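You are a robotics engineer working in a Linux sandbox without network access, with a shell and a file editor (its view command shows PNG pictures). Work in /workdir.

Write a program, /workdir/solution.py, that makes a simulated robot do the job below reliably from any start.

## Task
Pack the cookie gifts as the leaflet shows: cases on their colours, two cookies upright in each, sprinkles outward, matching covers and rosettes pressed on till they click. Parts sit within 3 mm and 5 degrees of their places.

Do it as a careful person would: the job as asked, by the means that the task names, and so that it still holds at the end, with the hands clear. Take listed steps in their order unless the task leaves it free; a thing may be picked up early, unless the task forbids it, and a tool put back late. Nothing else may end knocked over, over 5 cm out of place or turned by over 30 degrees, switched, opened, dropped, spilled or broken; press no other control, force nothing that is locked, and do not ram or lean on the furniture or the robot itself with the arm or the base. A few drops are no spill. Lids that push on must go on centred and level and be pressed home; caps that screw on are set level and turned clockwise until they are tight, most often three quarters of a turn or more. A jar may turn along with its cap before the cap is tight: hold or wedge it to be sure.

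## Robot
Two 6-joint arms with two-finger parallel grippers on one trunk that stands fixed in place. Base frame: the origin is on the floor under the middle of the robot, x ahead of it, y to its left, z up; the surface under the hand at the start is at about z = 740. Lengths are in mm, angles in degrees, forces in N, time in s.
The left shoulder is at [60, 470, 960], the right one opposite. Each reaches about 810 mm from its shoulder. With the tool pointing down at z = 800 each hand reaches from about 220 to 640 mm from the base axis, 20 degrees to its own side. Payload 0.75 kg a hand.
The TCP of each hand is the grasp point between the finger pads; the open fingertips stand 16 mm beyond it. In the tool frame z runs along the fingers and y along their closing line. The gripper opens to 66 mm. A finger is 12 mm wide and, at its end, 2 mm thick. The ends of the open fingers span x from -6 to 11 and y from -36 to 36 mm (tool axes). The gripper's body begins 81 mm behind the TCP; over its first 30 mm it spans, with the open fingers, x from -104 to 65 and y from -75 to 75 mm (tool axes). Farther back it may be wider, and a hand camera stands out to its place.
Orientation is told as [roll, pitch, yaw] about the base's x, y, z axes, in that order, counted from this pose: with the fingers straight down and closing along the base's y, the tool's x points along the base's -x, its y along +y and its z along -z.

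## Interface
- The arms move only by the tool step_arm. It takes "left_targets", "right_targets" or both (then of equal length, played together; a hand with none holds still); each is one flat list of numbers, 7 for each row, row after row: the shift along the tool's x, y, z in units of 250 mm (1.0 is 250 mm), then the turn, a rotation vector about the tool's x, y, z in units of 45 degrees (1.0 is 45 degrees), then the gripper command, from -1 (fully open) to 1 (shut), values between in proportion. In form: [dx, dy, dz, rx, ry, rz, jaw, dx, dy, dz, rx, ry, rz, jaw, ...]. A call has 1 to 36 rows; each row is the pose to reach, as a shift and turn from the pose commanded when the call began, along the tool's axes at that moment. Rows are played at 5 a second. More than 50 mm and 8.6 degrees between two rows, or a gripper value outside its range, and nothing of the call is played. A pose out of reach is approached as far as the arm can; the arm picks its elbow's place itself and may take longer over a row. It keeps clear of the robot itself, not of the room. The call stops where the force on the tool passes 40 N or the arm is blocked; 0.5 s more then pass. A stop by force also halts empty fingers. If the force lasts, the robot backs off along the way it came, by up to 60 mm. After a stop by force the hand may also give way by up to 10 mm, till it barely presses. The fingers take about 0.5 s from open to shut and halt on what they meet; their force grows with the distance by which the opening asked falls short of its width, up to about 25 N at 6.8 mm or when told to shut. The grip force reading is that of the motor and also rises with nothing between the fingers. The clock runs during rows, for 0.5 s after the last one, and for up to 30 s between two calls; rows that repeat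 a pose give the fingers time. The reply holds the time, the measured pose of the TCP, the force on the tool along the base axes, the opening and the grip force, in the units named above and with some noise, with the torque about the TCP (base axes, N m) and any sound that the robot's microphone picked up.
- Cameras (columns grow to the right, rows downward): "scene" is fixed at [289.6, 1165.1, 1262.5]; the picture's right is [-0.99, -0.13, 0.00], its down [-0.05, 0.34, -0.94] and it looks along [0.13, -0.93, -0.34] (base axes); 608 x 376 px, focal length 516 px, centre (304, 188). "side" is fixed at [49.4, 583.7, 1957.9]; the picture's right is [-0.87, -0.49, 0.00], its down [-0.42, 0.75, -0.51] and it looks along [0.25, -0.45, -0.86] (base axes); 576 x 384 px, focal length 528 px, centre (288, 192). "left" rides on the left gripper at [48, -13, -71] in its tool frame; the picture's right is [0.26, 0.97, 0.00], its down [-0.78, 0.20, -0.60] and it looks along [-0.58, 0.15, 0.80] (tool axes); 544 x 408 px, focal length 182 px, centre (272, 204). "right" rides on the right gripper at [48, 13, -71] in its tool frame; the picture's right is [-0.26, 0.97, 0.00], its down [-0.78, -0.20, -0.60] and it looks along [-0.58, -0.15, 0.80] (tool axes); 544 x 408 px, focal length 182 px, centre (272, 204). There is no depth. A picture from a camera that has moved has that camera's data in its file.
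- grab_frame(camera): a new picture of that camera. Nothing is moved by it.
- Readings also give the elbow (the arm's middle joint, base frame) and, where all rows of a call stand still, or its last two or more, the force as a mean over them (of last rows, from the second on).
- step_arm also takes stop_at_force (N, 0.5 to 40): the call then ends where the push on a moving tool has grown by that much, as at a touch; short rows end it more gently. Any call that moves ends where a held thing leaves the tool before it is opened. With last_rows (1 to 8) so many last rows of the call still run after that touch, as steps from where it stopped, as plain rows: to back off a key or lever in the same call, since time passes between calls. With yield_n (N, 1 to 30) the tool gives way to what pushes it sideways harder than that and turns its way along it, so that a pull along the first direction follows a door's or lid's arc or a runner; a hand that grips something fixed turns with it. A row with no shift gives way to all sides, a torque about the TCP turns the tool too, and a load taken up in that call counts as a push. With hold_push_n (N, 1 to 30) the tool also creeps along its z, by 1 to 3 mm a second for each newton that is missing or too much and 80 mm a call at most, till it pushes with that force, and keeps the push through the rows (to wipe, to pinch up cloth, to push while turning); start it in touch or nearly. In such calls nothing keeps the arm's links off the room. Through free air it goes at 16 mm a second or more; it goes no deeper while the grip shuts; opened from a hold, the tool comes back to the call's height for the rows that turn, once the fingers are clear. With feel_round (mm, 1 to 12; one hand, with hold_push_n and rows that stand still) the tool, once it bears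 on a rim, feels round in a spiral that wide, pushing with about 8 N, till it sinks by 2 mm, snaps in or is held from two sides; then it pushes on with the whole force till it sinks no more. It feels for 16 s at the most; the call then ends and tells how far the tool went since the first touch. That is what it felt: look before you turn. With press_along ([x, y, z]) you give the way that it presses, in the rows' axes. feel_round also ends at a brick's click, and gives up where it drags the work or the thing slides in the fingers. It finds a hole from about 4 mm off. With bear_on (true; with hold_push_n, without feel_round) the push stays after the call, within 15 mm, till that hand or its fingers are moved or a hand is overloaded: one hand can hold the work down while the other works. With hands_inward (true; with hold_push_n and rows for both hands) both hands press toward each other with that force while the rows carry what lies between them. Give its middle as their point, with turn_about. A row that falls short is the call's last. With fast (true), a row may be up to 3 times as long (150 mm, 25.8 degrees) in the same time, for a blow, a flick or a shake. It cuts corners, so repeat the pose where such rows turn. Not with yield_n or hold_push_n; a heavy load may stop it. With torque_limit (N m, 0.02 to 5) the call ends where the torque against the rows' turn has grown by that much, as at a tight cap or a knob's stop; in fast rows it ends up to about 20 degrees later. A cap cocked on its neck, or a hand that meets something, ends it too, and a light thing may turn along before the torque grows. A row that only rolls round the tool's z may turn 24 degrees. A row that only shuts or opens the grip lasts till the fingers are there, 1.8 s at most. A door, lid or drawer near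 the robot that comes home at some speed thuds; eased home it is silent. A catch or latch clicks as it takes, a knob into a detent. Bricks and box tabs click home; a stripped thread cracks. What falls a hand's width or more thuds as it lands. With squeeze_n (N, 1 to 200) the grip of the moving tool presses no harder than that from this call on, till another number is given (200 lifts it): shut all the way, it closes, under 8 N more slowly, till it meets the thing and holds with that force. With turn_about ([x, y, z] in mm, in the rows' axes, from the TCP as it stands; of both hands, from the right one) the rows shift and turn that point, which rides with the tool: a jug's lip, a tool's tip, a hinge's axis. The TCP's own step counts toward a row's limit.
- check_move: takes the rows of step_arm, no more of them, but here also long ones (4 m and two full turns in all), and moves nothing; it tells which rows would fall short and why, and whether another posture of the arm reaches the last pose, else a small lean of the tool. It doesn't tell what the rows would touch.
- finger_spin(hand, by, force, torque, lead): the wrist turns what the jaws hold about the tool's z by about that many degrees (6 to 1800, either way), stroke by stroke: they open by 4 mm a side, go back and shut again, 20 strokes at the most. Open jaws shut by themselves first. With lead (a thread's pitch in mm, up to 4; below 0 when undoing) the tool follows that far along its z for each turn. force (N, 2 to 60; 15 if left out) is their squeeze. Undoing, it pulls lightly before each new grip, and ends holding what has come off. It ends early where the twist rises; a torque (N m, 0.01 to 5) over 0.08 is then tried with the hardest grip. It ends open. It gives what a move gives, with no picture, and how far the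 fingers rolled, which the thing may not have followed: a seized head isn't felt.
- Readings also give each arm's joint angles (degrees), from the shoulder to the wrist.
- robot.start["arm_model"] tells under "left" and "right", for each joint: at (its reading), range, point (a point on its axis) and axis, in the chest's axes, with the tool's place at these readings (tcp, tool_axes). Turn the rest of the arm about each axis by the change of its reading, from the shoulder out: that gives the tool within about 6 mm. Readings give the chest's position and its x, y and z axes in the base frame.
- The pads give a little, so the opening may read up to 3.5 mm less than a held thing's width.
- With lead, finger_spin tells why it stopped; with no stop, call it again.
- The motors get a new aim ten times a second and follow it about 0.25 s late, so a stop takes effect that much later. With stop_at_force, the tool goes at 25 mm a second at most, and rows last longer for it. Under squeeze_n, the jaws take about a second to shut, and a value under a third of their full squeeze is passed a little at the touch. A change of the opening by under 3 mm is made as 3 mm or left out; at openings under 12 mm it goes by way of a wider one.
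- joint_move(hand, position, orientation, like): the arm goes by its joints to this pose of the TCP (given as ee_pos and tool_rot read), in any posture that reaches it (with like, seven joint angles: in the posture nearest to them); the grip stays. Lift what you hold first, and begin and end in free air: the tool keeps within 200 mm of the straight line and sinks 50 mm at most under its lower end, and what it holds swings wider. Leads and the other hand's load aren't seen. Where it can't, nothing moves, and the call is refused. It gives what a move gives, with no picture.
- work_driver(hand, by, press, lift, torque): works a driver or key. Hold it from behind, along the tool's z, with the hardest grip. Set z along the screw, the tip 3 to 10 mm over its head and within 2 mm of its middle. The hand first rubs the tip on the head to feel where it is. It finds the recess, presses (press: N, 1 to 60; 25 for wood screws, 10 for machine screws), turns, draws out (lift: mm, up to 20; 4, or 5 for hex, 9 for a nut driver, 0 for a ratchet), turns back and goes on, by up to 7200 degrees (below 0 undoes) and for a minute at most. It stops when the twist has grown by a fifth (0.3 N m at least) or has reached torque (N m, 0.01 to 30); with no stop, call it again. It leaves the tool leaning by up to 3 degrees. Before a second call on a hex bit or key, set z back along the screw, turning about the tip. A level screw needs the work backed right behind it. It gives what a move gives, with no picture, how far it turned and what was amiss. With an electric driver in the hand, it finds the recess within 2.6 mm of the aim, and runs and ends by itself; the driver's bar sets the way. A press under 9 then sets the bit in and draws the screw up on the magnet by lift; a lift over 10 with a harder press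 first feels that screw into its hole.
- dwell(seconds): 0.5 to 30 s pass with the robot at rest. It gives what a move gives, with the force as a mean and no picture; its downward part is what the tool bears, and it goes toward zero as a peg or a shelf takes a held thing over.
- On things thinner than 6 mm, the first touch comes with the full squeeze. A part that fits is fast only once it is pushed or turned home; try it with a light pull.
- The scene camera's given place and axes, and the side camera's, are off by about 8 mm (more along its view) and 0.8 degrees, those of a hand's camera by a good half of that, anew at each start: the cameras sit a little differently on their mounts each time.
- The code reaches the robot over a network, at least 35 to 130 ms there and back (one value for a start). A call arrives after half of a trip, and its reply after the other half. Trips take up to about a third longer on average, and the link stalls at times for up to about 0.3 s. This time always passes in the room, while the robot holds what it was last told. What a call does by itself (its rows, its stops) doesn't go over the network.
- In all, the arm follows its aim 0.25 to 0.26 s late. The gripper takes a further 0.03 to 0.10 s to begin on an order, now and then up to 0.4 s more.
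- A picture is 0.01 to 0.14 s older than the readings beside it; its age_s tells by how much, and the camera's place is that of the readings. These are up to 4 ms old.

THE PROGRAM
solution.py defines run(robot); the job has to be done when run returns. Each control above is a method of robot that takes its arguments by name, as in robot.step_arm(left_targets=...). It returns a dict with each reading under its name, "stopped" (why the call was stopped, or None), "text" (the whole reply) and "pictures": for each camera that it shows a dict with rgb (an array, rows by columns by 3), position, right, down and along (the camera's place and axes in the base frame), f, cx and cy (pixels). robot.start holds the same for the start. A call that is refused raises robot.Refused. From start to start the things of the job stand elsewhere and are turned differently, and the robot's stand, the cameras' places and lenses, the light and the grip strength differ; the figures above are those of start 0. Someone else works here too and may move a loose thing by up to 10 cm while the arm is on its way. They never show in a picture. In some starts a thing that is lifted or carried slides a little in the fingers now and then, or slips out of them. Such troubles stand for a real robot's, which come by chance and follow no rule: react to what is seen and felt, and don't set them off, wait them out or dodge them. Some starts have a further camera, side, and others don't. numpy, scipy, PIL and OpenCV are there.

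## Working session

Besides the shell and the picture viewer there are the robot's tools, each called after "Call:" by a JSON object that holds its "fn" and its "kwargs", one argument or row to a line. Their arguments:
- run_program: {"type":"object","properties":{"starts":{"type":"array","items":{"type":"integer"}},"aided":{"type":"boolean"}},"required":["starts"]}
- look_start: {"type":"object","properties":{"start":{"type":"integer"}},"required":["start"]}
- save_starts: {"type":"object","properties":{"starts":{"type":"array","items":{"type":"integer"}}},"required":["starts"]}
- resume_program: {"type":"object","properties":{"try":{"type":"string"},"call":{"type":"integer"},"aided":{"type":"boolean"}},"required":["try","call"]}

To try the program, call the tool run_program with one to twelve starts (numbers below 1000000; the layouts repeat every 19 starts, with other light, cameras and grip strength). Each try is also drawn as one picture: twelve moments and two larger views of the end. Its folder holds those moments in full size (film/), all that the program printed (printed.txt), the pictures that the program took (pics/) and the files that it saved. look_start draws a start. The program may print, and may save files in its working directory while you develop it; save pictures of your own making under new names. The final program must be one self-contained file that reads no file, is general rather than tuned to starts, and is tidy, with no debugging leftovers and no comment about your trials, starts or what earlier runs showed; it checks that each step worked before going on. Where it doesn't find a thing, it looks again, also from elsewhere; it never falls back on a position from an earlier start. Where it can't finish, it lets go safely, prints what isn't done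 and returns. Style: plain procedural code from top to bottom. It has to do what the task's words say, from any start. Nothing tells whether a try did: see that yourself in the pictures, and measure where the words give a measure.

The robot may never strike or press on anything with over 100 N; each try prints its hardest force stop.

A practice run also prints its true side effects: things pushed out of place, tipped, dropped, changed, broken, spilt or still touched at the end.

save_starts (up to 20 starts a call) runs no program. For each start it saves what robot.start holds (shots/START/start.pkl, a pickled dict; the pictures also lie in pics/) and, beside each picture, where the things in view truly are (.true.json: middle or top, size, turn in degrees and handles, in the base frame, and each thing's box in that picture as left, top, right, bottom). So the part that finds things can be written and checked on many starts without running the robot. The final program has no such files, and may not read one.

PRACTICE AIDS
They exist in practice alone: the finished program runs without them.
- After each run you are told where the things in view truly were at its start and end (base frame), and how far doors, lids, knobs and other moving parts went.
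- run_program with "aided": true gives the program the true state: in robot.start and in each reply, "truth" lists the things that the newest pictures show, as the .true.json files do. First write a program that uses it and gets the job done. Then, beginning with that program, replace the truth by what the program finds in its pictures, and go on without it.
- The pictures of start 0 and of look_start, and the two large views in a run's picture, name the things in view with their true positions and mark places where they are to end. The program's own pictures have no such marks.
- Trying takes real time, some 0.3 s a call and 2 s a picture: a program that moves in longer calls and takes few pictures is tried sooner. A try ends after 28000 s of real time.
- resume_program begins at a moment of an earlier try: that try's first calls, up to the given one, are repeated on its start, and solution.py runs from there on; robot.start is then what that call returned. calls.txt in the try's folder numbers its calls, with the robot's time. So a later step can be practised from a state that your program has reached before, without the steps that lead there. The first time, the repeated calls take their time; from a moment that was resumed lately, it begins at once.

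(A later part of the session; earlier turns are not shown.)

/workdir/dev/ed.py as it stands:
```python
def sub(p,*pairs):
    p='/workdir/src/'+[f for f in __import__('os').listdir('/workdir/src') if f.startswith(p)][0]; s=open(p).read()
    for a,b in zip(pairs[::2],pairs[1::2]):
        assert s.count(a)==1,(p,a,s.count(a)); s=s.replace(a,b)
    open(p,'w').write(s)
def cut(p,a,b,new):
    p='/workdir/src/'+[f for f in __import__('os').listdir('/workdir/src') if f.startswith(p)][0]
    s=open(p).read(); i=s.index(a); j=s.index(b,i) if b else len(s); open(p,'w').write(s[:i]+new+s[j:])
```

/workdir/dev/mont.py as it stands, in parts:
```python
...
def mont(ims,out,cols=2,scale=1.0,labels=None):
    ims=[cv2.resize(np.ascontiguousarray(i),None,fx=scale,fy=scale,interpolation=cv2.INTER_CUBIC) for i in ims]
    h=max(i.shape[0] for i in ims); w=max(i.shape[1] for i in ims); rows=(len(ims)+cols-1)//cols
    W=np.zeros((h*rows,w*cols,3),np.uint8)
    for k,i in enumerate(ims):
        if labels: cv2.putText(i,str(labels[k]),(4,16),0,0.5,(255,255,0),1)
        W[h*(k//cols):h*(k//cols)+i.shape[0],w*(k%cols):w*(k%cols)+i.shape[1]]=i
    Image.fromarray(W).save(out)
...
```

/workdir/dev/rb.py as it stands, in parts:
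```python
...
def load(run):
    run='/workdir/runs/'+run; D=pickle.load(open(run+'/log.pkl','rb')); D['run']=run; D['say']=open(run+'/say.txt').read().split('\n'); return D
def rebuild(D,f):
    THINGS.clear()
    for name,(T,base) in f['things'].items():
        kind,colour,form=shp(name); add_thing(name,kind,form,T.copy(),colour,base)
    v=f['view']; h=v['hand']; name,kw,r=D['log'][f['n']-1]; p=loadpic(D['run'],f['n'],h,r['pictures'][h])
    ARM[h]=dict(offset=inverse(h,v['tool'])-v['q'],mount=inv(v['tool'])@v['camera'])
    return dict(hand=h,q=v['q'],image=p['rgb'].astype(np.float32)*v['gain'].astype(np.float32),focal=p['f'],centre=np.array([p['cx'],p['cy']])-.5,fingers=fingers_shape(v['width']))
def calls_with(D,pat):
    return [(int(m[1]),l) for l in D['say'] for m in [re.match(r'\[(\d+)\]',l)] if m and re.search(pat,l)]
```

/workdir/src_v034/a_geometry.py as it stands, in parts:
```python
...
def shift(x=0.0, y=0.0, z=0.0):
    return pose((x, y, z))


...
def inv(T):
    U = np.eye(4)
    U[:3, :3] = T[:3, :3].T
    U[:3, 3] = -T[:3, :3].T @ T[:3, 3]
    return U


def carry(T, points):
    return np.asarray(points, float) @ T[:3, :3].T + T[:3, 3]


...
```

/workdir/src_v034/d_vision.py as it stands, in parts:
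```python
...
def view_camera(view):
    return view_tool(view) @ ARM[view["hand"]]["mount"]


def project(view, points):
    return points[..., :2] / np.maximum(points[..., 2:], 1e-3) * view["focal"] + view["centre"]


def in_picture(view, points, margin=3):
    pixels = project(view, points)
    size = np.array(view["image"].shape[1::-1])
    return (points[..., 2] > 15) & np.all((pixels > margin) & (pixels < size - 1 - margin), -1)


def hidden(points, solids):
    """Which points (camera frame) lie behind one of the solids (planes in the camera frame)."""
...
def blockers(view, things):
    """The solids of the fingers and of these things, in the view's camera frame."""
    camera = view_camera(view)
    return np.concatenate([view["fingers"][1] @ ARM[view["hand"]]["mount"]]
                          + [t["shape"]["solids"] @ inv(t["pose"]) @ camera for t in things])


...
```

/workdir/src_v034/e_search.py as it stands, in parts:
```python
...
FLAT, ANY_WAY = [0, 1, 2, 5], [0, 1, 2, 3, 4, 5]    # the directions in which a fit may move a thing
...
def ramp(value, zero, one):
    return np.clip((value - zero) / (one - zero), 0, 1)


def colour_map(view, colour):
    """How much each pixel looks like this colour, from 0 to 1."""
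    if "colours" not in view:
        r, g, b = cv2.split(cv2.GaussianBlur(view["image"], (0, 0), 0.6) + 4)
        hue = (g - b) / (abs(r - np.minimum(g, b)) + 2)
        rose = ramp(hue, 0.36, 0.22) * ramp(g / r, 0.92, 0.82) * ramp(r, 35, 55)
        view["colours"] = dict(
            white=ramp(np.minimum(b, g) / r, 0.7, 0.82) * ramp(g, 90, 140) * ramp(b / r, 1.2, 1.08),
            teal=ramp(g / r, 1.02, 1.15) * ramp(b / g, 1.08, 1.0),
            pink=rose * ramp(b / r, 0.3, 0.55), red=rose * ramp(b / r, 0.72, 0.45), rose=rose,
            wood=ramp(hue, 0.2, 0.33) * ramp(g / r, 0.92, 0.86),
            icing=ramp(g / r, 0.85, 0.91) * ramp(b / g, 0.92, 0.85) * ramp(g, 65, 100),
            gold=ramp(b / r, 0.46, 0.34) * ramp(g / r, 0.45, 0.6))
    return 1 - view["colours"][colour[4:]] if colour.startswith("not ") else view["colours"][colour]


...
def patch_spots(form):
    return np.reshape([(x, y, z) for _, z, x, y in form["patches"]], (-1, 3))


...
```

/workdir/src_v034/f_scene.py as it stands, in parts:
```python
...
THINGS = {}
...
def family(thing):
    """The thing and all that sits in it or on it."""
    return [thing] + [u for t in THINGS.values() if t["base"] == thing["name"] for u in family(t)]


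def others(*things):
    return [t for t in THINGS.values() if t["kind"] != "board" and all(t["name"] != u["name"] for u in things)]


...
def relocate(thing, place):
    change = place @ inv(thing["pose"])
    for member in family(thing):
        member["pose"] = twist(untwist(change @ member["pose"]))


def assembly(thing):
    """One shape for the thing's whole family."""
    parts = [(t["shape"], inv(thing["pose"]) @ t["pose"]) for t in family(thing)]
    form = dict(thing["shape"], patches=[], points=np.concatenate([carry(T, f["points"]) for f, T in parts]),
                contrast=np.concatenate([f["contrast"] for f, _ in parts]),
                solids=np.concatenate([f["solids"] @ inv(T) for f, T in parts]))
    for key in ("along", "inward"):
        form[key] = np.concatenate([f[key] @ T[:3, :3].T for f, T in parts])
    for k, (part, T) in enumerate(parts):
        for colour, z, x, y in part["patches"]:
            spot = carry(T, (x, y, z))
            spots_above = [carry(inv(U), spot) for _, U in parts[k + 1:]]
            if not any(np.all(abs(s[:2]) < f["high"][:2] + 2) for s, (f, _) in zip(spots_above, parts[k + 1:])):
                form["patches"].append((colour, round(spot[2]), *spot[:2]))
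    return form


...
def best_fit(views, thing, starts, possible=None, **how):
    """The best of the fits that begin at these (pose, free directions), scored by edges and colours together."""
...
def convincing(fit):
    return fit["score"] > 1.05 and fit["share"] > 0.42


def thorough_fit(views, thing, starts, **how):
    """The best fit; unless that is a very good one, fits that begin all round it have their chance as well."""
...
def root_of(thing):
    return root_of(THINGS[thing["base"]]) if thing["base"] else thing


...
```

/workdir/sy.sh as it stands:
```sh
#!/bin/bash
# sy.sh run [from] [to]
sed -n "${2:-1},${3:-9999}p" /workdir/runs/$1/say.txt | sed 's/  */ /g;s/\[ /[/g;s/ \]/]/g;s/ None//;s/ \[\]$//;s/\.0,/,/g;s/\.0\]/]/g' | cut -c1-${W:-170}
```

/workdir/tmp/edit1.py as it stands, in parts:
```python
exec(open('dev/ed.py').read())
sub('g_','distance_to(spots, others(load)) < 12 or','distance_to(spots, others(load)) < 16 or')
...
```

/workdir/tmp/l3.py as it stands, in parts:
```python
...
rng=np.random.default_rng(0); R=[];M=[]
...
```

```bash
cd /workdir && W=170 ./sy.sh 038_start61 | sed 's/cookie //g' | awk '/leans/{printf "%s ", substr($0,index($0,"leans")+6);next}{print}' | cut -c1-150 | head -60
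```

```text
[3] fit pink case [-2.6 1. 1.6 -0. -0. -0.5] share 0.62 col 0.66 n 593 
1 [18. 20. 26.] 3 [17. 11. 25.] [3] VIEW before left pink [('1', 0, np.True_), ('3', 0, np.True_)]
[6] fit red case [-2.6 1.3 -4.6 0. 0. 0.] share 0.62 col 0.30 n 618 BAD
[6] fit stand [2.4 -1.3 0.9 0. -0. -0.5] share 0.60 col 0.57 n 1497 
2 [49. 9. 17.] 6 [44. 48. 19.] [6] VIEW before left red [('2', 0, np.True_), ('6', 0, np.True_)]
[9] fit teal case [0.1 -0.8 -0.4 0. -0. -0.1] share 0.70 col 0.37 n 596 
4 [16. 49. 20.] 5 [16. 54. 23.] [9] VIEW before left teal [('4', 0, np.False_), ('5', 0, np.False_)]
[13] fit teal case [-0.9 0.6 1.8 0. 0. 0.3] share 0.67 col 0.89 n 581 
4 [13. 50. 24.] 5 [13. 37. 21.] [13] VIEW before right teal [('4', 0, np.False_), ('5', 0, np.False_)]
[16] fit red case [-0.3 0.8 -1.5 0. -0. 0.2] share 0.63 col 0.58 n 621 
2 [58. 17. 24.] 6 [60. 61. 24.] [16] VIEW before right red [('2', 0, np.True_), ('6', 0, np.True_)]
[19] fit pink case [-1.7 0.6 1.4 0. 0. 1.5] share 0.62 col 0.83 n 631 
1 [17. 57. 24.] 3 [17. 58. 26.] [19] VIEW before right pink [('1', 0, np.False_), ('3', 0, np.False_)]
[19] TRUE before [([358, -4], 90), ([331, -95], 90), ([333, 91], 90), ([338, 2], 74), ([360, 90], 90), ([358, -94], 90)]
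[23] fit pink case [-0.4 -1.5 0.3 0. 0. -0.2] share 0.70 col 0.73 n 483 
[25] fit pink case [0.4 0.9 -4.2 -0. -0. -0.7] share 0.70 col 0.68 n 403 
[34] fit red case [2.4 -1.3 -2.4 0. 0. 0.] share 0.72 col 0.28 n 539 BAD
[34] fit stand [0.9 0.8 2.3 0. 0. 0.1] share 0.55 col 0.51 n 1161 
[36] fit red case [0.1 -0.3 -1.7 0. 0. -0.] share 0.66 col 0.31 n 480 BAD
[36] fit stand [-0.3 -0.3 -1.6 -0. 0. -0.2] share 0.55 col 0.52 n 996 
[49] fit teal case [0.3 -1.3 0.2 -0. -0. -0.] share 0.68 col 0.67 n 574 
[51] fit teal case [0.4 0.4 -0.1 0. 0. -0.4] share 0.73 col 0.63 n 490 
[59] fit pink case [-0.8 -0.1 4.3 0. -0. 0.4] share 0.48 col 0.54 n 561 BAD
[59] fit stand [0.3 -0.3 1.3 0. -0. 0.4] share 0.50 col 0.49 n 1997 BAD
[59] fit stand [-1.5 -0.7 -0.6 0. 0. 0.3] share 0.50 col 0.49 n 1998 BAD
[69] fit stand [1.3 -0.4 0.1 -0. -0. 0.4] share 0.56 col 0.47 n 4390 BAD
[96] fit stand [-23.1 -304.5 -3. -0. 0. -178.4] share 0.16 col 0.53 n 7087 BAD
[124] fit stand [0.9 -1. 0.1 0. 0. 0.5] share 0.59 col 0.62 n 4467 
1 [30. 12. 28.] 3 [12. 33. 18.] [124] VIEW tipped left pink [('1', -1, np.True_), ('3', 0, np.False_)]
[128] fit red case [-0. 0.2 1.4 -0. -0. -0.2] share 0.55 col 0.35 n 632 BAD
[128] fit stand [0. -0. 0. 0. -0. -0.1] share 0.52 col 0.39 n 1514 BAD
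[128] fit stand [0. -0. 0. 0. -0. -0.1] share 0.52 col 0.39 n 1514 BAD
[138] fit stand [0.3 0.3 0. 0. -0. -0.2] share 0.57 col 0.47 n 4372 BAD
[165] fit stand [-47.6 -303.5 -0.1 -0. 0. 178.2] share 0.15 col 0.54 n 7072 BAD
[193] fit stand [-0.3 0.2 -0.4 -0. -0. 0.] share 0.59 col 0.60 n 4438 
2 [54. 13. 18.] 6 [51. 27. 32.] [193] VIEW tipped left red [('2', 0, np.True_), ('6', 1, np.True_)]
[197] fit teal case [0.7 -0.7 2.8 0. 0. 1.] share 0.59 col 0.48 n 632 
4 [18. 55. 25.] 5 [18. 42. 24.] [197] VIEW tipped left teal [('4', 0, np.False_), ('5', 1, np.False_)]
[201] fit teal case [-1.3 0.6 0.8 -0. 0. -1.2] share 0.52 col 0.81 n 586 
4 [14. 45. 23.] 5 [14. 38. 21.] [201] VIEW tipped right teal [('4', 0, np.False_), ('5', 1, np.False_)]
[204] fit red case [-0.8 0.4 -2. -0. -0. -1.2] share 0.51 col 0.43 n 619 BAD
[204] fit stand [1.2 -0.6 -3.2 -0. -0. -0.1] share 0.55 col 0.53 n 1618 
2 [58. 15. 21.] 6 [56. 28. 37.] [204] VIEW tipped right red [('2', 0, np.True_), ('6', 1, np.True_)]
[207] fit pink case [-1.6 -1. 1.4 -0. 0. 1.] share 0.55 col 0.54 n 631 
1 [52. 8. 24.] 3 [46. 34. 16.] [207] VIEW tipped right pink [('1', -1, np.True_), ('3', 0, np.True_)]
[207] TRUE tipped [([362, -3], 98), ([329, -95], 95), ([330, 90], 98), ([338, 0], 74), ([360, 90], 90), ([353, -94], 74)]
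[207] STRAIGHTEN 1 right lean 0
[211] fit pink case [-0.5 0.9 -1.9 -0. 0. 0.4] share 0.55 col 0.48 n 452 BAD
[211] fit stand [1.4 -0.9 0.6 0. -0. -1.] share 0.55 col 0.51 n 811 
[213] fit pink case [-0.9 0.1 -0.7 -0. -0. 0.7] share 0.55 col 0.47 n 440 BAD
[213] fit stand [0.2 0.2 -0. 0. -0. 0.1] share 0.53 col 0.49 n 741 BAD
[213] fit stand [0.2 0.2 -0. 0. -0. 0.1] share 0.53 col 0.49 n 741 BAD
[223] fit stand [-1.1 1.3 -1.9 0. -0. 0.] share 0.53 col 0.46 n 4344 BAD
[250] fit stand [23.7 -301.2 -3.1 0. -0. 2.6] share 0.15 col 0.55 n 7120 BAD
[278] fit stand [-1.8 2.5 -2.2 0. -0. 1.1] share 0.57 col 0.61 n 4397 
[288] closed 8.0 5.1
[290] STRAIGHTEN 6 left lean 0
[295] fit red case [2.7 -0.9 -4.9 0. -0. -0.9] share 0.60 col 0.25 n 548 BAD
[295] fit stand [0.8 -0.2 -1. -0. 0. -0.7] share 0.59 col 0.46 n 1393 
[297] fit red case [-0.2 -0.2 -3.5 0. -0. 2.4] share 0.61 col 0.26 n 517 BAD
```

```bash
cd /workdir && W=170 ./sy.sh 038_start61 | sed 's/cookie //g' | grep -v leans | sed -n '58,75p' | cut -c1-130; sed -i 's/name,kw,r=D\[.log.\]\[f\[.n.\]-1\]; p=loadpic(D\[.run.\],f\[.n.\],h/name,kw,r=D["log"][f["n"]-1]; p=loadpic(D["run"],f["n"],h/' dev/rb.py; cat > tmp/l2.py <<'EOF'
exec(open('/workdir/dev/rb.py').read())
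ims=[];labs=[]
for a in sys.argv[1:]:
    run,ns=a.split(':'); D=load(run)
    for n in map(int,ns.split(',')):
        f=[f for f in D['fits'] if f['n']==n and 'case' in f['name']][0]; v=rebuild(D,f)
        c=project(v,carry(inv(view_camera(v))@f['pose'],(0,0,30))).astype(int); sl=np.s_[max(c[1]-58,0):c[1]+58,c[0]-46:c[0]+46]
        ims+=[np.clip(v['image'],0,255)[sl].astype(np.uint8)]; labs+=[run[-2:]+' %d'%n]
mont(ims,'/workdir/tmp/a.png',6,2.6,labs)
EOF
python tmp/l2.py 036_start57:4,57,126 037_start58:3,9,57,60,64,68 038_start61:3,6,19,124,193,197,201,204,207
```

```text
[295] fit red case [2.7 -0.9 -4.9 0. -0. -0.9] share 0.60 col 0.25 n 548 BAD
[295] fit stand [0.8 -0.2 -1. -0. 0. -0.7] share 0.59 col 0.46 n 1393 
[297] fit red case [-0.2 -0.2 -3.5 0. -0. 2.4] share 0.61 col 0.26 n 517 BAD
[297] fit stand [0.4 0.5 -1.5 0. 0. 0.4] share 0.58 col 0.45 n 1195 BAD
[297] fit stand [0.4 0.5 -1.5 0. 0. 0.4] share 0.58 col 0.45 n 1195 BAD
[306] fit stand [-0.2 0.1 0.9 -0. 0. 0.6] share 0.60 col 0.52 n 4412 
[316] closed 8.6 10.4
[318] STRAIGHTEN 5 left lean 0
[322] fit teal case [0.9 -0.4 1.1 0. 0. 0.5] share 0.60 col 0.50 n 574 
[324] fit teal case [0.4 -0.3 -1. 0. -0. 0.3] share 0.61 col 0.54 n 489 
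[329] closed 8.0 5.2
[334] fit pink case [-1.4 -0.3 0.5 0. -0. -1.2] share 0.63 col 0.74 n 580 
[334] VIEW after left pink [('1', 0, np.True_), ('3', 0, np.True_)]
[337] fit red case [-1.1 0.5 0.2 -0. 0. 3.9] share 0.54 col 0.50 n 598 BAD
[337] fit stand [2. -0.9 0.1 0. -0. 0.3] share 0.62 col 0.52 n 1541 
[337] VIEW after left red [('2', 0, np.True_), ('6', 0, np.False_)]
[340] fit teal case [0.3 -0.6 1.5 0. 0. -0.9] share 0.68 col 0.65 n 596 
[340] VIEW after left teal [('4', 0, np.False_), ('5', 0, np.False_)]Traceback (most recent call last):
  File "/workdir/tmp/l2.py", line 6, in <module>
    f=[f for f in D['fits'] if f['n']==n and 'case' in f['name']][0]; v=rebuild(D,f)
      ~~~~~~~~~~~~~~~~~~~~~~~~~~~~~~~~~~~~~~~~~~~~~~~~~~~~~~~~~~~^^^
IndexError: list index out of range
```

View /workdir/tmp/a.png

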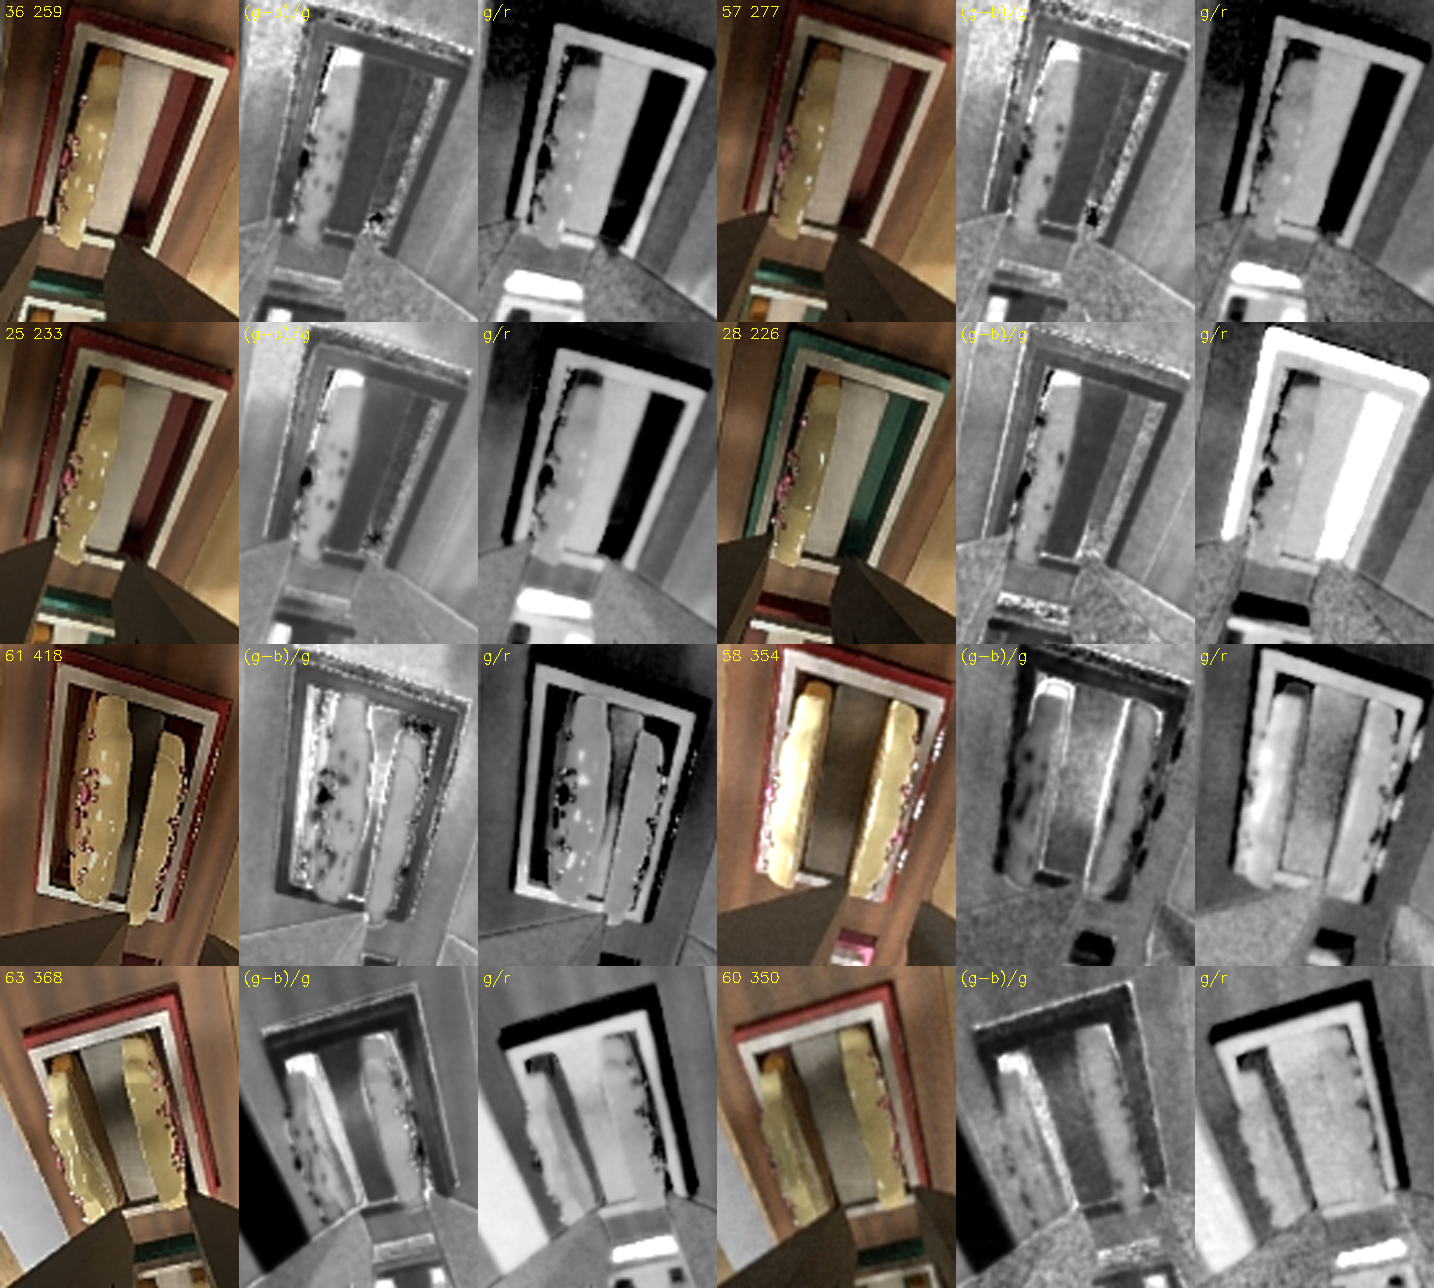

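```bash
cd /workdir && sed -i "s/f=\[f for f in D\['fits'\] if f\['n'\]==n and 'case' in f\['name'\]\]\[0\]/n=max(f['n'] for f in D['fits'] if f['n']<=n and 'case' in f['name']); f=[f for f in D['fits'] if f['n']==n and 'case' in f['name']][0]/" tmp/l2.py && python tmp/l2.py 036_start57:4,57,126 037_start58:3,9,57,60,64,68 038_start61:3,6,19,124,193,197,201,204,207
```

```text
(no output)
```

View /workdir/tmp/a.png

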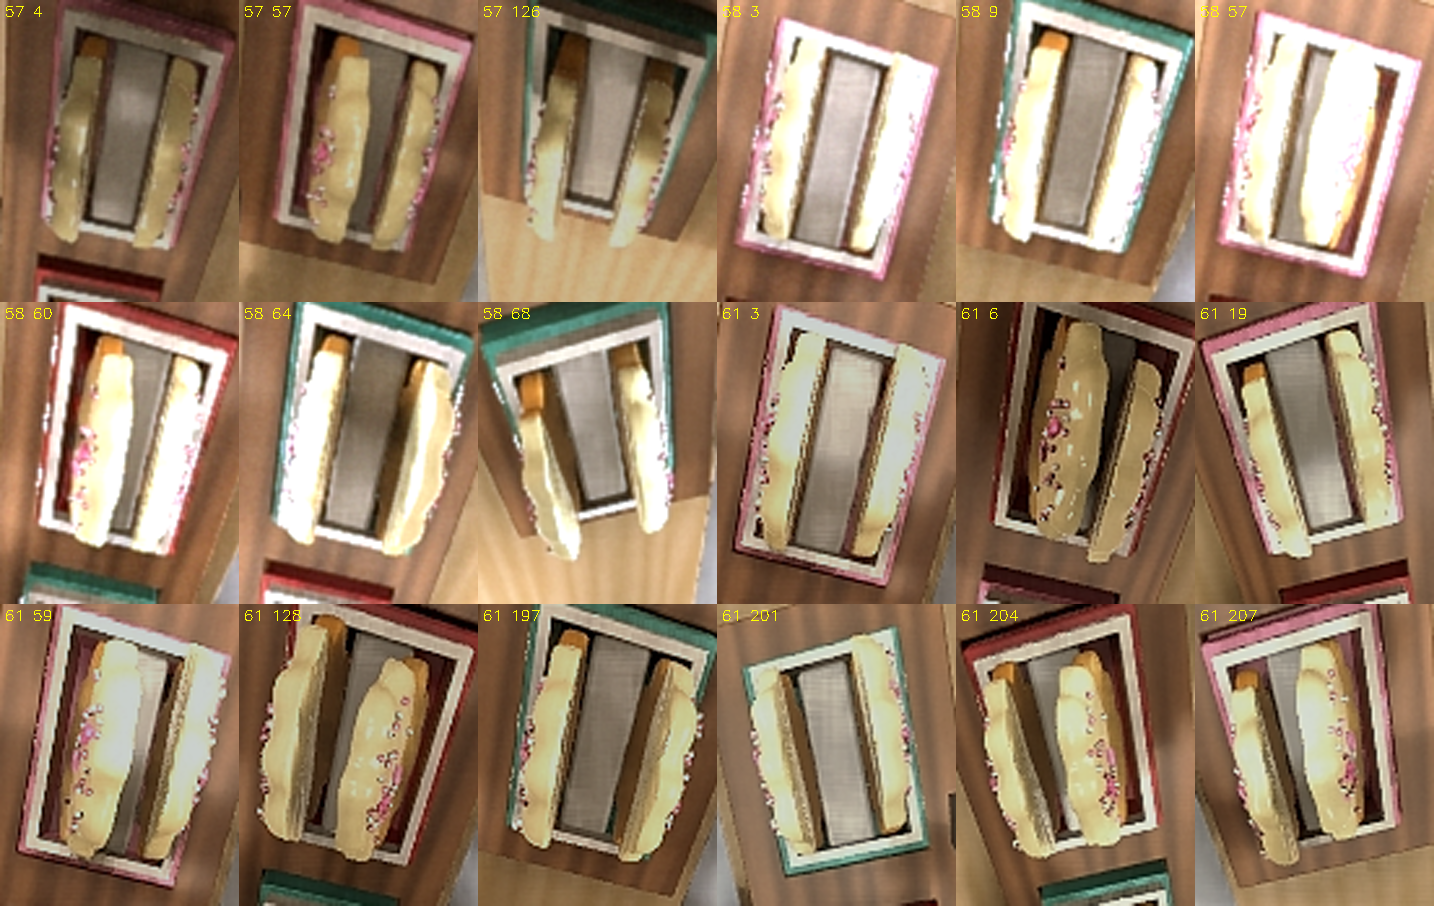

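```bash
cd /workdir && cat > tmp/l4.py <<'EOF'
exec(open('/workdir/dev/rb.py').read())
import collections
for run in sys.argv[1:]:
    D=load(run); S=collections.defaultdict(list)
    for n,l in calls_with(D,'VIEW before'):
        f=[f for f in D['fits'] if f['n']==n and 'case' in f['name']][0]; v=rebuild(D,f); case=THINGS[f['name']]
        g=best_fit([v],case,[(case['pose'],FLAT)],reach=4); st=THINGS['stand']; relocate(st,g['pose']@inv(case['pose'])@st['pose'])
        form=assembly(st); pts=carry(inv(view_camera(v))@st['pose'],patch_spots(form)); clear=in_picture(v,pts)&~hidden(pts,blockers(v,others(*family(st))))
        own=hidden(pts*0.985,form['solids']@inv(st['pose'])@view_camera(v))
        px=np.round(project(v,pts)).astype(int)
        for k in np.flatnonzero(clear):
            c,z=form['patches'][k][:2]; S[c,z,bool(own[k])].append(colour_map(v,c)[px[k,1],px[k,0]])
    print(run,'; '.join('%s %d%s: %.2f (%d)'%(k[0],k[1],'H'*k[2],np.mean(x),len(x)) for k,x in sorted(S.items())))
EOF
python tmp/l4.py 036_start57 037_start58 038_start61
```

```text
036_start57 icing 65: 0.50 (322); not icing 65: 0.80 (193); pink 29: 0.90 (81); pink 29H: 0.00 (15); red 29: 0.71 (78); red 29H: 0.00 (18); teal 29: 0.48 (62); teal 29H: 0.00 (14); white 32: 0.48 (162); white 32H: 1.00 (4); white 36: 0.44 (240); white 36H: 0.12 (28); wood 20: 1.00 (101)
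037_start58 icing 65: 0.52 (225); icing 65H: 0.48 (56); not icing 65: 0.92 (168); pink 29: 0.95 (65); pink 29H: 0.00 (15); red 29: 0.56 (71); red 29H: 0.00 (15); teal 29: 0.68 (64); teal 29H: 0.05 (12); white 32: 0.72 (145); white 32H: 1.00 (2); white 36: 0.84 (218); white 36H: 0.80 (24); wood 20: 1.00 (90)
038_start61 icing 65: 0.53 (292); icing 65H: 0.32 (28); not icing 65: 0.73 (192); pink 29: 0.85 (74); pink 29H: 0.00 (12); red 29: 0.45 (78); red 29H: 0.00 (18); teal 29: 0.53 (71); teal 29H: 0.00 (15); white 32: 0.55 (163); white 32H: 1.00 (2); white 36: 0.53 (238); white 36H: 0.47 (28); wood 20: 0.99 (100)
```

```bash
cd /workdir && cat > tmp/edit2.py <<'EOF'
exec(open('dev/ed.py').read())
sub('e_','''            gold=ramp(b / r, 0.46, 0.34) * ramp(g / r, 0.45, 0.6))''','''            pale=ramp(g / r, 0.76, 0.86) * ramp(g / r, 1.3, 1.15),
            gold=ramp(b / r, 0.46, 0.34) * ramp(g / r, 0.45, 0.6))''',' rose=rose,\n','\n')
sub('f_','''    """One shape for the thing's whole family."""
    parts =''','''    """One shape for the thing's whole family. In the stand's shade, white and icing are just pale."""
    shaded = dict(white="pale", icing="pale") if root_of(thing)["kind"] == "stand" else {}
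    parts =''','form["patches"].append((colour, round(spot[2]), *spot[:2]))','form["patches"].append((shaded.get(colour, colour), round(spot[2]), *spot[:2]))')
EOF
grep -n '"rose"' src/*.py; python tmp/edit2.py; python tmp/l3.py 035 025; cat > tmp/l5.py <<'EOF'
exec(open('/workdir/dev/rb.py').read())
import collections
S=collections.defaultdict(list); rng=np.random.default_rng(1)
for run in sorted(os.path.basename(d) for p in sys.argv[1:] for d in glob.glob('/workdir/runs/'+p+'_*')):
    D=load(run)
    for n,l in calls_with(D,'PLACED|VIEW'):
        fs=[f for f in D['fits'] if f['n']==n]
        if not fs: continue
        for f in fs[:2] if 'PLACED' in l else fs[:1]:
            v=rebuild(D,f); t=THINGS[f['name']]
            if root_of(t)['kind']!='stand': continue
            g=best_fit([v],t,[(f['pose'],FLAT)],reach=3,spread=(1,1,1,1,1,1)); key=(t['kind'],len(family(t)))
            a=rng.uniform(0,6.28); d=rng.uniform(15,100); relocate(THINGS['stand'],shift(d*np.cos(a),d*np.sin(a))@THINGS['stand']['pose'])
            h=thorough_fit([v],t,[(t['pose'],FLAT)],reach=4) if t['kind']=='case' and rng.random()<.4 else None
            S[key].append((f['score'],g['score'],g['share'],h['score']*convincing(h) if h else np.nan))
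for k,x in sorted(S.items()):
    x=np.array(x); print(k,len(x),'old',np.percentile(x[:,0],[0,5,50]),'new',np.percentile(x[:,1],[0,5,50]),'share',np.percentile(x[:,2],[0,5,50]),'moved',np.sort(x[x[:,3]>0,3]),np.sum(x[:,3]>=0))
EOF
python tmp/l5.py 035 036 037 038
```

```text
57
[  1.24   0.46   0.78 409.     2.57   0.3 ] ('025_start26', 842)
[  1.27   0.42   0.84 435.     2.27   0.58] ('035_start59', 414)
[  1.28   0.54   0.74 283.     1.2    0.01] ('035_start61', 539)
[  1.31   0.44   0.87 492.     0.56   0.07] ('025_start32', 378)
[  1.34   0.49   0.85 330.     2.28   0.41] ('025_start35', 326)
[  1.36   0.51   0.86 346.     1.27   0.19] ('025_start32', 342)
[  1.37   0.54   0.83 908.     2.17   0.14] ('035_start60', 380)
[  1.37   0.55   0.82 321.     1.48   1.63] ('035_start59', 457)
[[  1.24   0.42   0.74 251.     0.26   0.01]
 [  1.37   0.53   0.82 314.6    0.86   0.03]
 [  1.45   0.6    0.86 420.     1.48   0.2 ]
 [  1.6    0.7    0.9  683.4    3.02   0.78]
 [  1.63   0.73   0.92 972.     4.63   1.63]]
[  1.16   0.46   0.7  410.     2.44   0.37  96.75   4.71]
[  1.17   0.54   0.63 395.     2.31   0.16  65.     4.71]
[  1.17   0.42   0.76 318.     1.99   0.46  19.39   1.57]
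[  1.21   0.4    0.81 320.     2.27   1.06  28.77   1.57]
[  1.25   0.47   0.77 331.     5.28   0.33  93.61   1.57]
[  1.26   0.51   0.75 401.     1.87   0.87  86.97   4.71]
[  1.28   0.51   0.78 584.     1.97   0.26  90.15   1.57]
[  1.37   0.55   0.82 433.     1.63   0.37  12.88   1.57]
('case', 1) 48 old [1.44 1.52 1.78] new [1.63 1.64 1.78] share [0.85 0.88 0.95] moved [1.2  1.22] 24
('case', 2) 24 old [1.1  1.23 1.48] new [1.43 1.45 1.58] share [0.65 0.65 0.73] moved [1.32] 7
('case', 3) 76 old [0.89 1.01 1.26] new [1.16 1.31 1.46] share [0.5  0.54 0.61] moved [1.07] 30
('case', 4) 27 old [1.59 1.6  1.79] new [1.59 1.63 1.79] share [0.64 0.67 0.82] moved [] 9
('case', 5) 24 old [1.38 1.46 1.63] new [1.38 1.46 1.62] share [0.55 0.59 0.74] moved [] 5
('cookie', 1) 48 old [0.96 1.03 1.42] new [1.31 1.4  1.56] share [0.41 0.53 0.7 ] moved [] 0
('cover', 1) 27 old [1.02 1.57 1.84] new [1.01 1.56 1.84] share [0.13 0.66 0.85] moved [] 0
('rosette', 1) 24 old [1.26 1.28 1.67] new [1.23 1.28 1.68] share [0.49 0.49 0.85] moved [] 0
```

```bash
cd /workdir; ls; wc -l src/*; cat mk.sh; cat src/a_*.py src/b_*.py
```

```text
__pycache__
dev
mk.sh
pics
runs
shots
solution.py
src
src_v025
src_v026b
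src_v029
src_v034
start0
sy.sh
tmp
    83 src/a_geometry.py
   214 src/b_arm.py
   216 src/c_shapes.py
   192 src/d_vision.py
   138 src/e_search.py
   236 src/f_scene.py
   262 src/g_motion.py
   122 src/h_survey.py
   472 src/i_handling.py
   214 src/j_task.py
  2149 total
#!/bin/bash
# usage: mk.sh extra files...
cd /workdir; cat src/*.py "$@" dev/rec.py > solution.py; python -m py_compile solution.py && wc -l solution.py
"""Packs three cookie gifts: cases, cookies, covers and rosettes, in the leaflet's order.

Lengths are in mm and angles in degrees. A pose is a 4 x 4 matrix in the base frame.
"""
import contextlib
import itertools

import cv2
import numpy as np
from scipy.spatial import ConvexHull
from scipy.spatial.transform import Rotation


# ---------------------------------------------------------------- geometry

def pose(position=(0, 0, 0), turn=(0, 0, 0)):
    """The pose with this position and this rotation vector."""
    T = np.eye(4)
    T[:3, :3] = cv2.Rodrigues(np.radians(np.array(turn, float)))[0]
    T[:3, 3] = position
    return T


def shift(x=0.0, y=0.0, z=0.0):
    return pose((x, y, z))


def spin(x=0.0, y=0.0, z=0.0):
    return pose(turn=(x, y, z))


def twist(step):
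    return pose(step[:3], step[3:6])


def untwist(T):
    return np.r_[T[:3, 3], Rotation.from_matrix(T[:3, :3]).as_rotvec(degrees=True)]


def inv(T):
    U = np.eye(4)
    U[:3, :3] = T[:3, :3].T
    U[:3, 3] = -T[:3, :3].T @ T[:3, 3]
    return U


def carry(T, points):
    return np.asarray(points, float) @ T[:3, :3].T + T[:3, 3]


def norm(v):
    return np.linalg.norm(v, axis=-1)


def unit(v):
    return v / (norm(v)[..., None] + 1e-12)


def apart(A, B):
    """Distance and angle between two poses."""
    d = untwist(inv(A) @ B)
    return norm(d[:3]), norm(d[3:])


def yaw_of(T):
    return np.degrees(np.arctan2(T[1, 0], T[0, 0]))


def tilt_of(T):
    return np.degrees(np.arccos(np.clip(T[2, 2], -1, 1)))


def level(x, y, z, yaw):
    return pose((x, y, z), (0, 0, yaw))


def wrap(angle, period=360):
    return (angle + period / 2) % period - period / 2


def numeric_jacobian(function, x, step=0.01):
    value = function(x)
    return value, np.array([(function(x + step * e) - value) / step for e in np.eye(len(x))]).T


# ---------------------------------------------------------------- arms

HANDS = ("left", "right")
SIDE = {"left": 1.0, "right": -1.0}
SHOULDER = {hand: np.array([60.0, 470.0 * SIDE[hand], 960.0]) for hand in HANDS}
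UPPER_ARM, ELBOW_BEND = np.hypot(60, 300), np.degrees(np.arctan2(60, 300))
FOREARM, HAND_LENGTH = 300.0, 199.7
REACH = 594.0                                       # shoulder to wrist, with some bend left
TRUNK_X = 135.0                                     # the wrist stays ahead of this, the gripper's motor farther
JOINT_LOW = np.array([-135, -100, 15, -110, 12, -158])
JOINT_HIGH = np.array([135, 68, 172, 110, 121, 158])
JOINT_SPARE = np.array([20, 2, 4, 25, 8, 14])       # what plans leave unused of each joint's range
DOWN = spin(y=180)                                  # fingers down, closing along the base's y
OPEN = 66.0
SOFTNESS = 0.15                                     # degrees that a joint gives for each N m

ROBOT = {}
ARM = {}


class Trouble(Exception):
    """A step that did not work out."""


def forward(hand, q):
    """The tool's pose at these joint angles."""
    upper = shift(*SHOULDER[hand]) @ spin(z=q[0]) @ spin(y=q[1])
    wrist = upper @ pose((60, 0, 300), (0, q[2], 0)) @ pose((0, 0, FOREARM), (0, 0, q[3]))
    return wrist @ spin(y=q[4]) @ pose((0, 0, HAND_LENGTH), (0, 0, q[5]))


def wrist_of(T):
    return T[:3, 3] - HAND_LENGTH * T[:3, 2]


def inverse(hand, T):
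    """The joint angles for a pose; the arm is taken as straight if it is too far."""
    d = wrist_of(T) - SHOULDER[hand]
    span = min(norm(d), UPPER_ARM + FOREARM - 0.01)
    bend = np.arccos((span ** 2 - UPPER_ARM ** 2 - FOREARM ** 2) / (2 * UPPER_ARM * FOREARM))
    rise = np.arccos((UPPER_ARM ** 2 + span ** 2 - FOREARM ** 2) / (2 * UPPER_ARM * span))
    q = np.degrees([np.arctan2(d[1], d[0]), np.arctan2(norm(d[:2]), d[2]) - rise, bend])
    q += [0, -ELBOW_BEND, ELBOW_BEND]
    M = inv(spin(z=q[0]) @ spin(y=q[1] + q[2])) @ T
    wrist = [np.arctan2(M[1, 2], M[0, 2]), np.arccos(np.clip(M[2, 2], -1, 1)), np.arctan2(M[2, 1], -M[2, 0])]
    return np.r_[q, np.degrees(wrist)]


def reachable(hand, T, spare=0):
    if norm(wrist_of(T) - SHOULDER[hand]) > REACH + 11 * spare:
        return False
    if wrist_of(T)[0] - 110 * max(T[0, 0], 0) - 30 * abs(T[0, 1]) < TRUNK_X - 25 * spare:
        return False
    q = inverse(hand, T) - ARM[hand]["offset"]
    return bool(np.all(q > JOINT_LOW - spare * JOINT_SPARE) and np.all(q < JOINT_HIGH + spare * JOINT_SPARE))


def take_readings(reply):
    ROBOT["heard"] += str(reply.get("heard", ""))
    for hand in HANDS:
        T = shift(*reply[hand + "_ee_pos"])
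        T[:3, :3] = Rotation.from_euler("xyz", reply[hand + "_tool_rot"], degrees=True).as_matrix()
        ARM[hand].update(q=inverse(hand, T @ DOWN), width=float(reply[hand + "_width"]),
                         grip=float(reply[hand + "_grip_force"]))
    return reply


def tool_pose(hand):
    """Where the tool truly is: the motors' readings with the calibrated offsets."""
    return forward(hand, ARM[hand]["q"] + ARM[hand]["offset"])


def joint_lag(hand, q):
    """By how much an aim has to lead each joint: for its load, and for its friction."""
    upper, fore = np.sin(np.radians([q[1] + ELBOW_BEND, q[1] + q[2]]))
    out = np.sin(np.radians(q[1] + q[2] + q[4]))
    load = upper + 0.8 * fore + 0.15 * out
    sag = np.array([0.0, -0.85 * load, -0.43 * fore, 0.0, 0.45 * out, 0.0])
    return sag + ARM[hand]["sag"], np.array([0.12, 0.06 + 0.54 * abs(load), 0.37, 0.07, 0.17, 0.13])


def restate_aim(hand):
    """Commands the present pose outright, so that the pose that rows count from is known."""
    arm = ARM[hand]
    T = forward(hand, arm["q"] + joint_lag(hand, arm["q"])[0])
    angles = Rotation.from_matrix((T @ DOWN)[:3, :3]).as_euler("xyz", degrees=True)
    arm.update(aim=T, aim_known=False)
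    with contextlib.suppress(ROBOT["link"].Refused):
        take_readings(ROBOT["link"].joint_move(hand=hand, position=T[:3, 3].tolist(), orientation=angles.tolist()))
        arm["aim_known"] = True


def play(hand, aims, **options):
    """Plays joint aims as rows of step_arm. Returns the last reply."""
    arm = ARM[hand]
    poses, last = [], inverse(hand, arm["aim"])
    for q in aims:
        far, turned = apart(forward(hand, last), forward(hand, q))
        parts = int(max(far / 46, turned / 8.0)) + 1
        poses += [forward(hand, last + (q - last) * (k + 1) / parts) for k in range(parts)]
        last = q
    for first in range(0, len(poses), 36):
        batch = poses[first:first + 36]
        rows = [np.r_[untwist(inv(arm["aim"]) @ T) / np.repeat([250, 45], 3), 1 - 2 * arm["jaw"] / OPEN]
                for T in batch]
        reply = take_readings(ROBOT["link"].step_arm(**{hand + "_targets": np.ravel(rows).tolist()}, **options))
        arm["aim"] = batch[-1]
        if reply["stopped"]:
            restate_aim(hand)
            raise Trouble(reply["stopped"])
        if "short by" in reply["text"] or not arm["aim_known"]:
            say('SHORT', reply['text'][reply['text'].find('short by') - 60:][:100])  #dbg
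            restate_aim(hand)
    return reply


def path_to(hand, start, goal, stride):
    """Joint angles along a straight line of the wrist, slow at both ends."""
    A, B = forward(hand, start), forward(hand, goal)
    far, turned = apart(A, B)
    count = int(1.25 * max(far / stride, max(turned, abs(goal[5] - start[5])) / 7.0)) + 1
    path = []
    for t in np.arange(1, count + 1) / count:
        t = (t + t * t * (3 - 2 * t)) / 2
        axis = unit(A[:3, 2] * (1 - t) + B[:3, 2] * t)
        across = unit(np.cross([0.0, 1.0, 0.0], axis))
        T = np.eye(4)
        T[:3] = np.c_[across, np.cross(axis, across), axis,
                      wrist_of(A) * (1 - t) + wrist_of(B) * t + HAND_LENGTH * axis]
        path.append(np.r_[inverse(hand, T)[:5], start[5] * (1 - t) + goal[5] * t])
    return path


def path_through(hand, goals, stride):
    path = [ARM[hand]["q"]]
    for goal in goals:
        path += path_to(hand, path[-1], inverse(hand, goal) - ARM[hand]["offset"], stride)
    return path


def move(hand, *goals, stride=38.0, free=True, **options):
    """Moves the tool through true poses; each joint's aim leads by what its friction takes."""
    if free and not reachable(hand, goals[-1], spare=1):
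        raise Trouble("a pose is out of reach")
    arm, path, aims = ARM[hand], path_through(hand, goals, stride), []
    way, last = np.zeros(6), path[0]
    for q in path[1:]:
        moving = abs(q - last) > 0.05
        way, last = np.where(moving, np.sign(q - last), way), np.where(moving, q, last)
        sag, friction = joint_lag(hand, q)
        aims.append(q + sag + way * friction)
    reply = play(hand, aims + aims[-1:], **options)
    if free:
        if apart(tool_pose(hand), goals[-1])[0] > 25:
            restate_aim(hand)
            raise Trouble("the hand did not get to its place")
        short = path[-1] - arm["q"]
        arm["sag"] += 0.12 * short * (way * (path[-1] - path[0]) > 0.5) * (abs(short) < 1.0)
    return reply


def settle(hand, goal, point, tolerance=0.5):
    """Brings a point of the tool to its place in the goal pose. The wrist, which sticks least, does the rest."""
    arm = ARM[hand]

    def miss(q):
        T = forward(hand, q + arm["offset"])
        return np.r_[carry(goal, point) - carry(T, point), 0.5 * untwist(goal @ inv(T))[5]]

    for _ in range(3):
        move(hand, goal, stride=10)
        if norm(miss(arm["q"])[:2]) < 2.5 and abs(miss(arm["q"])[2]) < 1.5:
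            break
    aim = np.r_[(arm["q"] + joint_lag(hand, arm["q"])[0])[:3], inverse(hand, arm["aim"])[3:]]
    for attempt in range(4):
        error, slopes = numeric_jacobian(lambda q: miss(q)[[0, 1, 3]], arm["q"])
        if norm(error) < tolerance and attempt > 0:
            break
        step = np.clip(-np.linalg.solve(slopes[:, 3:], error), -1.5, 1.5)
        sag, friction = (part[3:] for part in joint_lag(hand, arm["q"]))
        lead = aim[3:] - arm["q"][3:] - sag
        slack = np.sign(step) * np.clip(np.sign(step) * lead, friction, friction + 0.25)
        aim[3:] = arm["q"][3:] + sag + step + np.where(abs(step) > 0.08, slack, 0)
        play(hand, [aim, aim])
    return miss(arm["q"])[:3]


def relax(hand):
    """Takes the aim back to where the tool is, so that it pushes no more."""
    play(hand, [ARM[hand]["q"] + joint_lag(hand, ARM[hand]["q"])[0]])


def set_jaw(hand, opening, **options):
    ARM[hand]["jaw"] = float(np.clip(opening, 0, OPEN))
    return play(hand, [inverse(hand, ARM[hand]["aim"])], **options)


def start_arms(robot):
    ROBOT.update(link=robot, heard="", upset=False)
    for hand in HANDS:
        ARM[hand] = dict(offset=np.zeros(6), sag=np.zeros(6), gain=np.ones(3), jaw=OPEN)
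    take_readings(robot.start)
    for hand in HANDS:
        ARM[hand]["given_mount"] = inv(tool_pose(hand)) @ camera_pose(robot.start["pictures"][hand])
        ARM[hand]["mount"] = ARM[hand]["given_mount"]
        restate_aim(hand)


def camera_pose(picture):
    T = shift(*picture["position"])
    T[:3, :3] = Rotation.from_matrix(np.c_[picture["right"], picture["down"], picture["along"]]).as_matrix()
    return T
```

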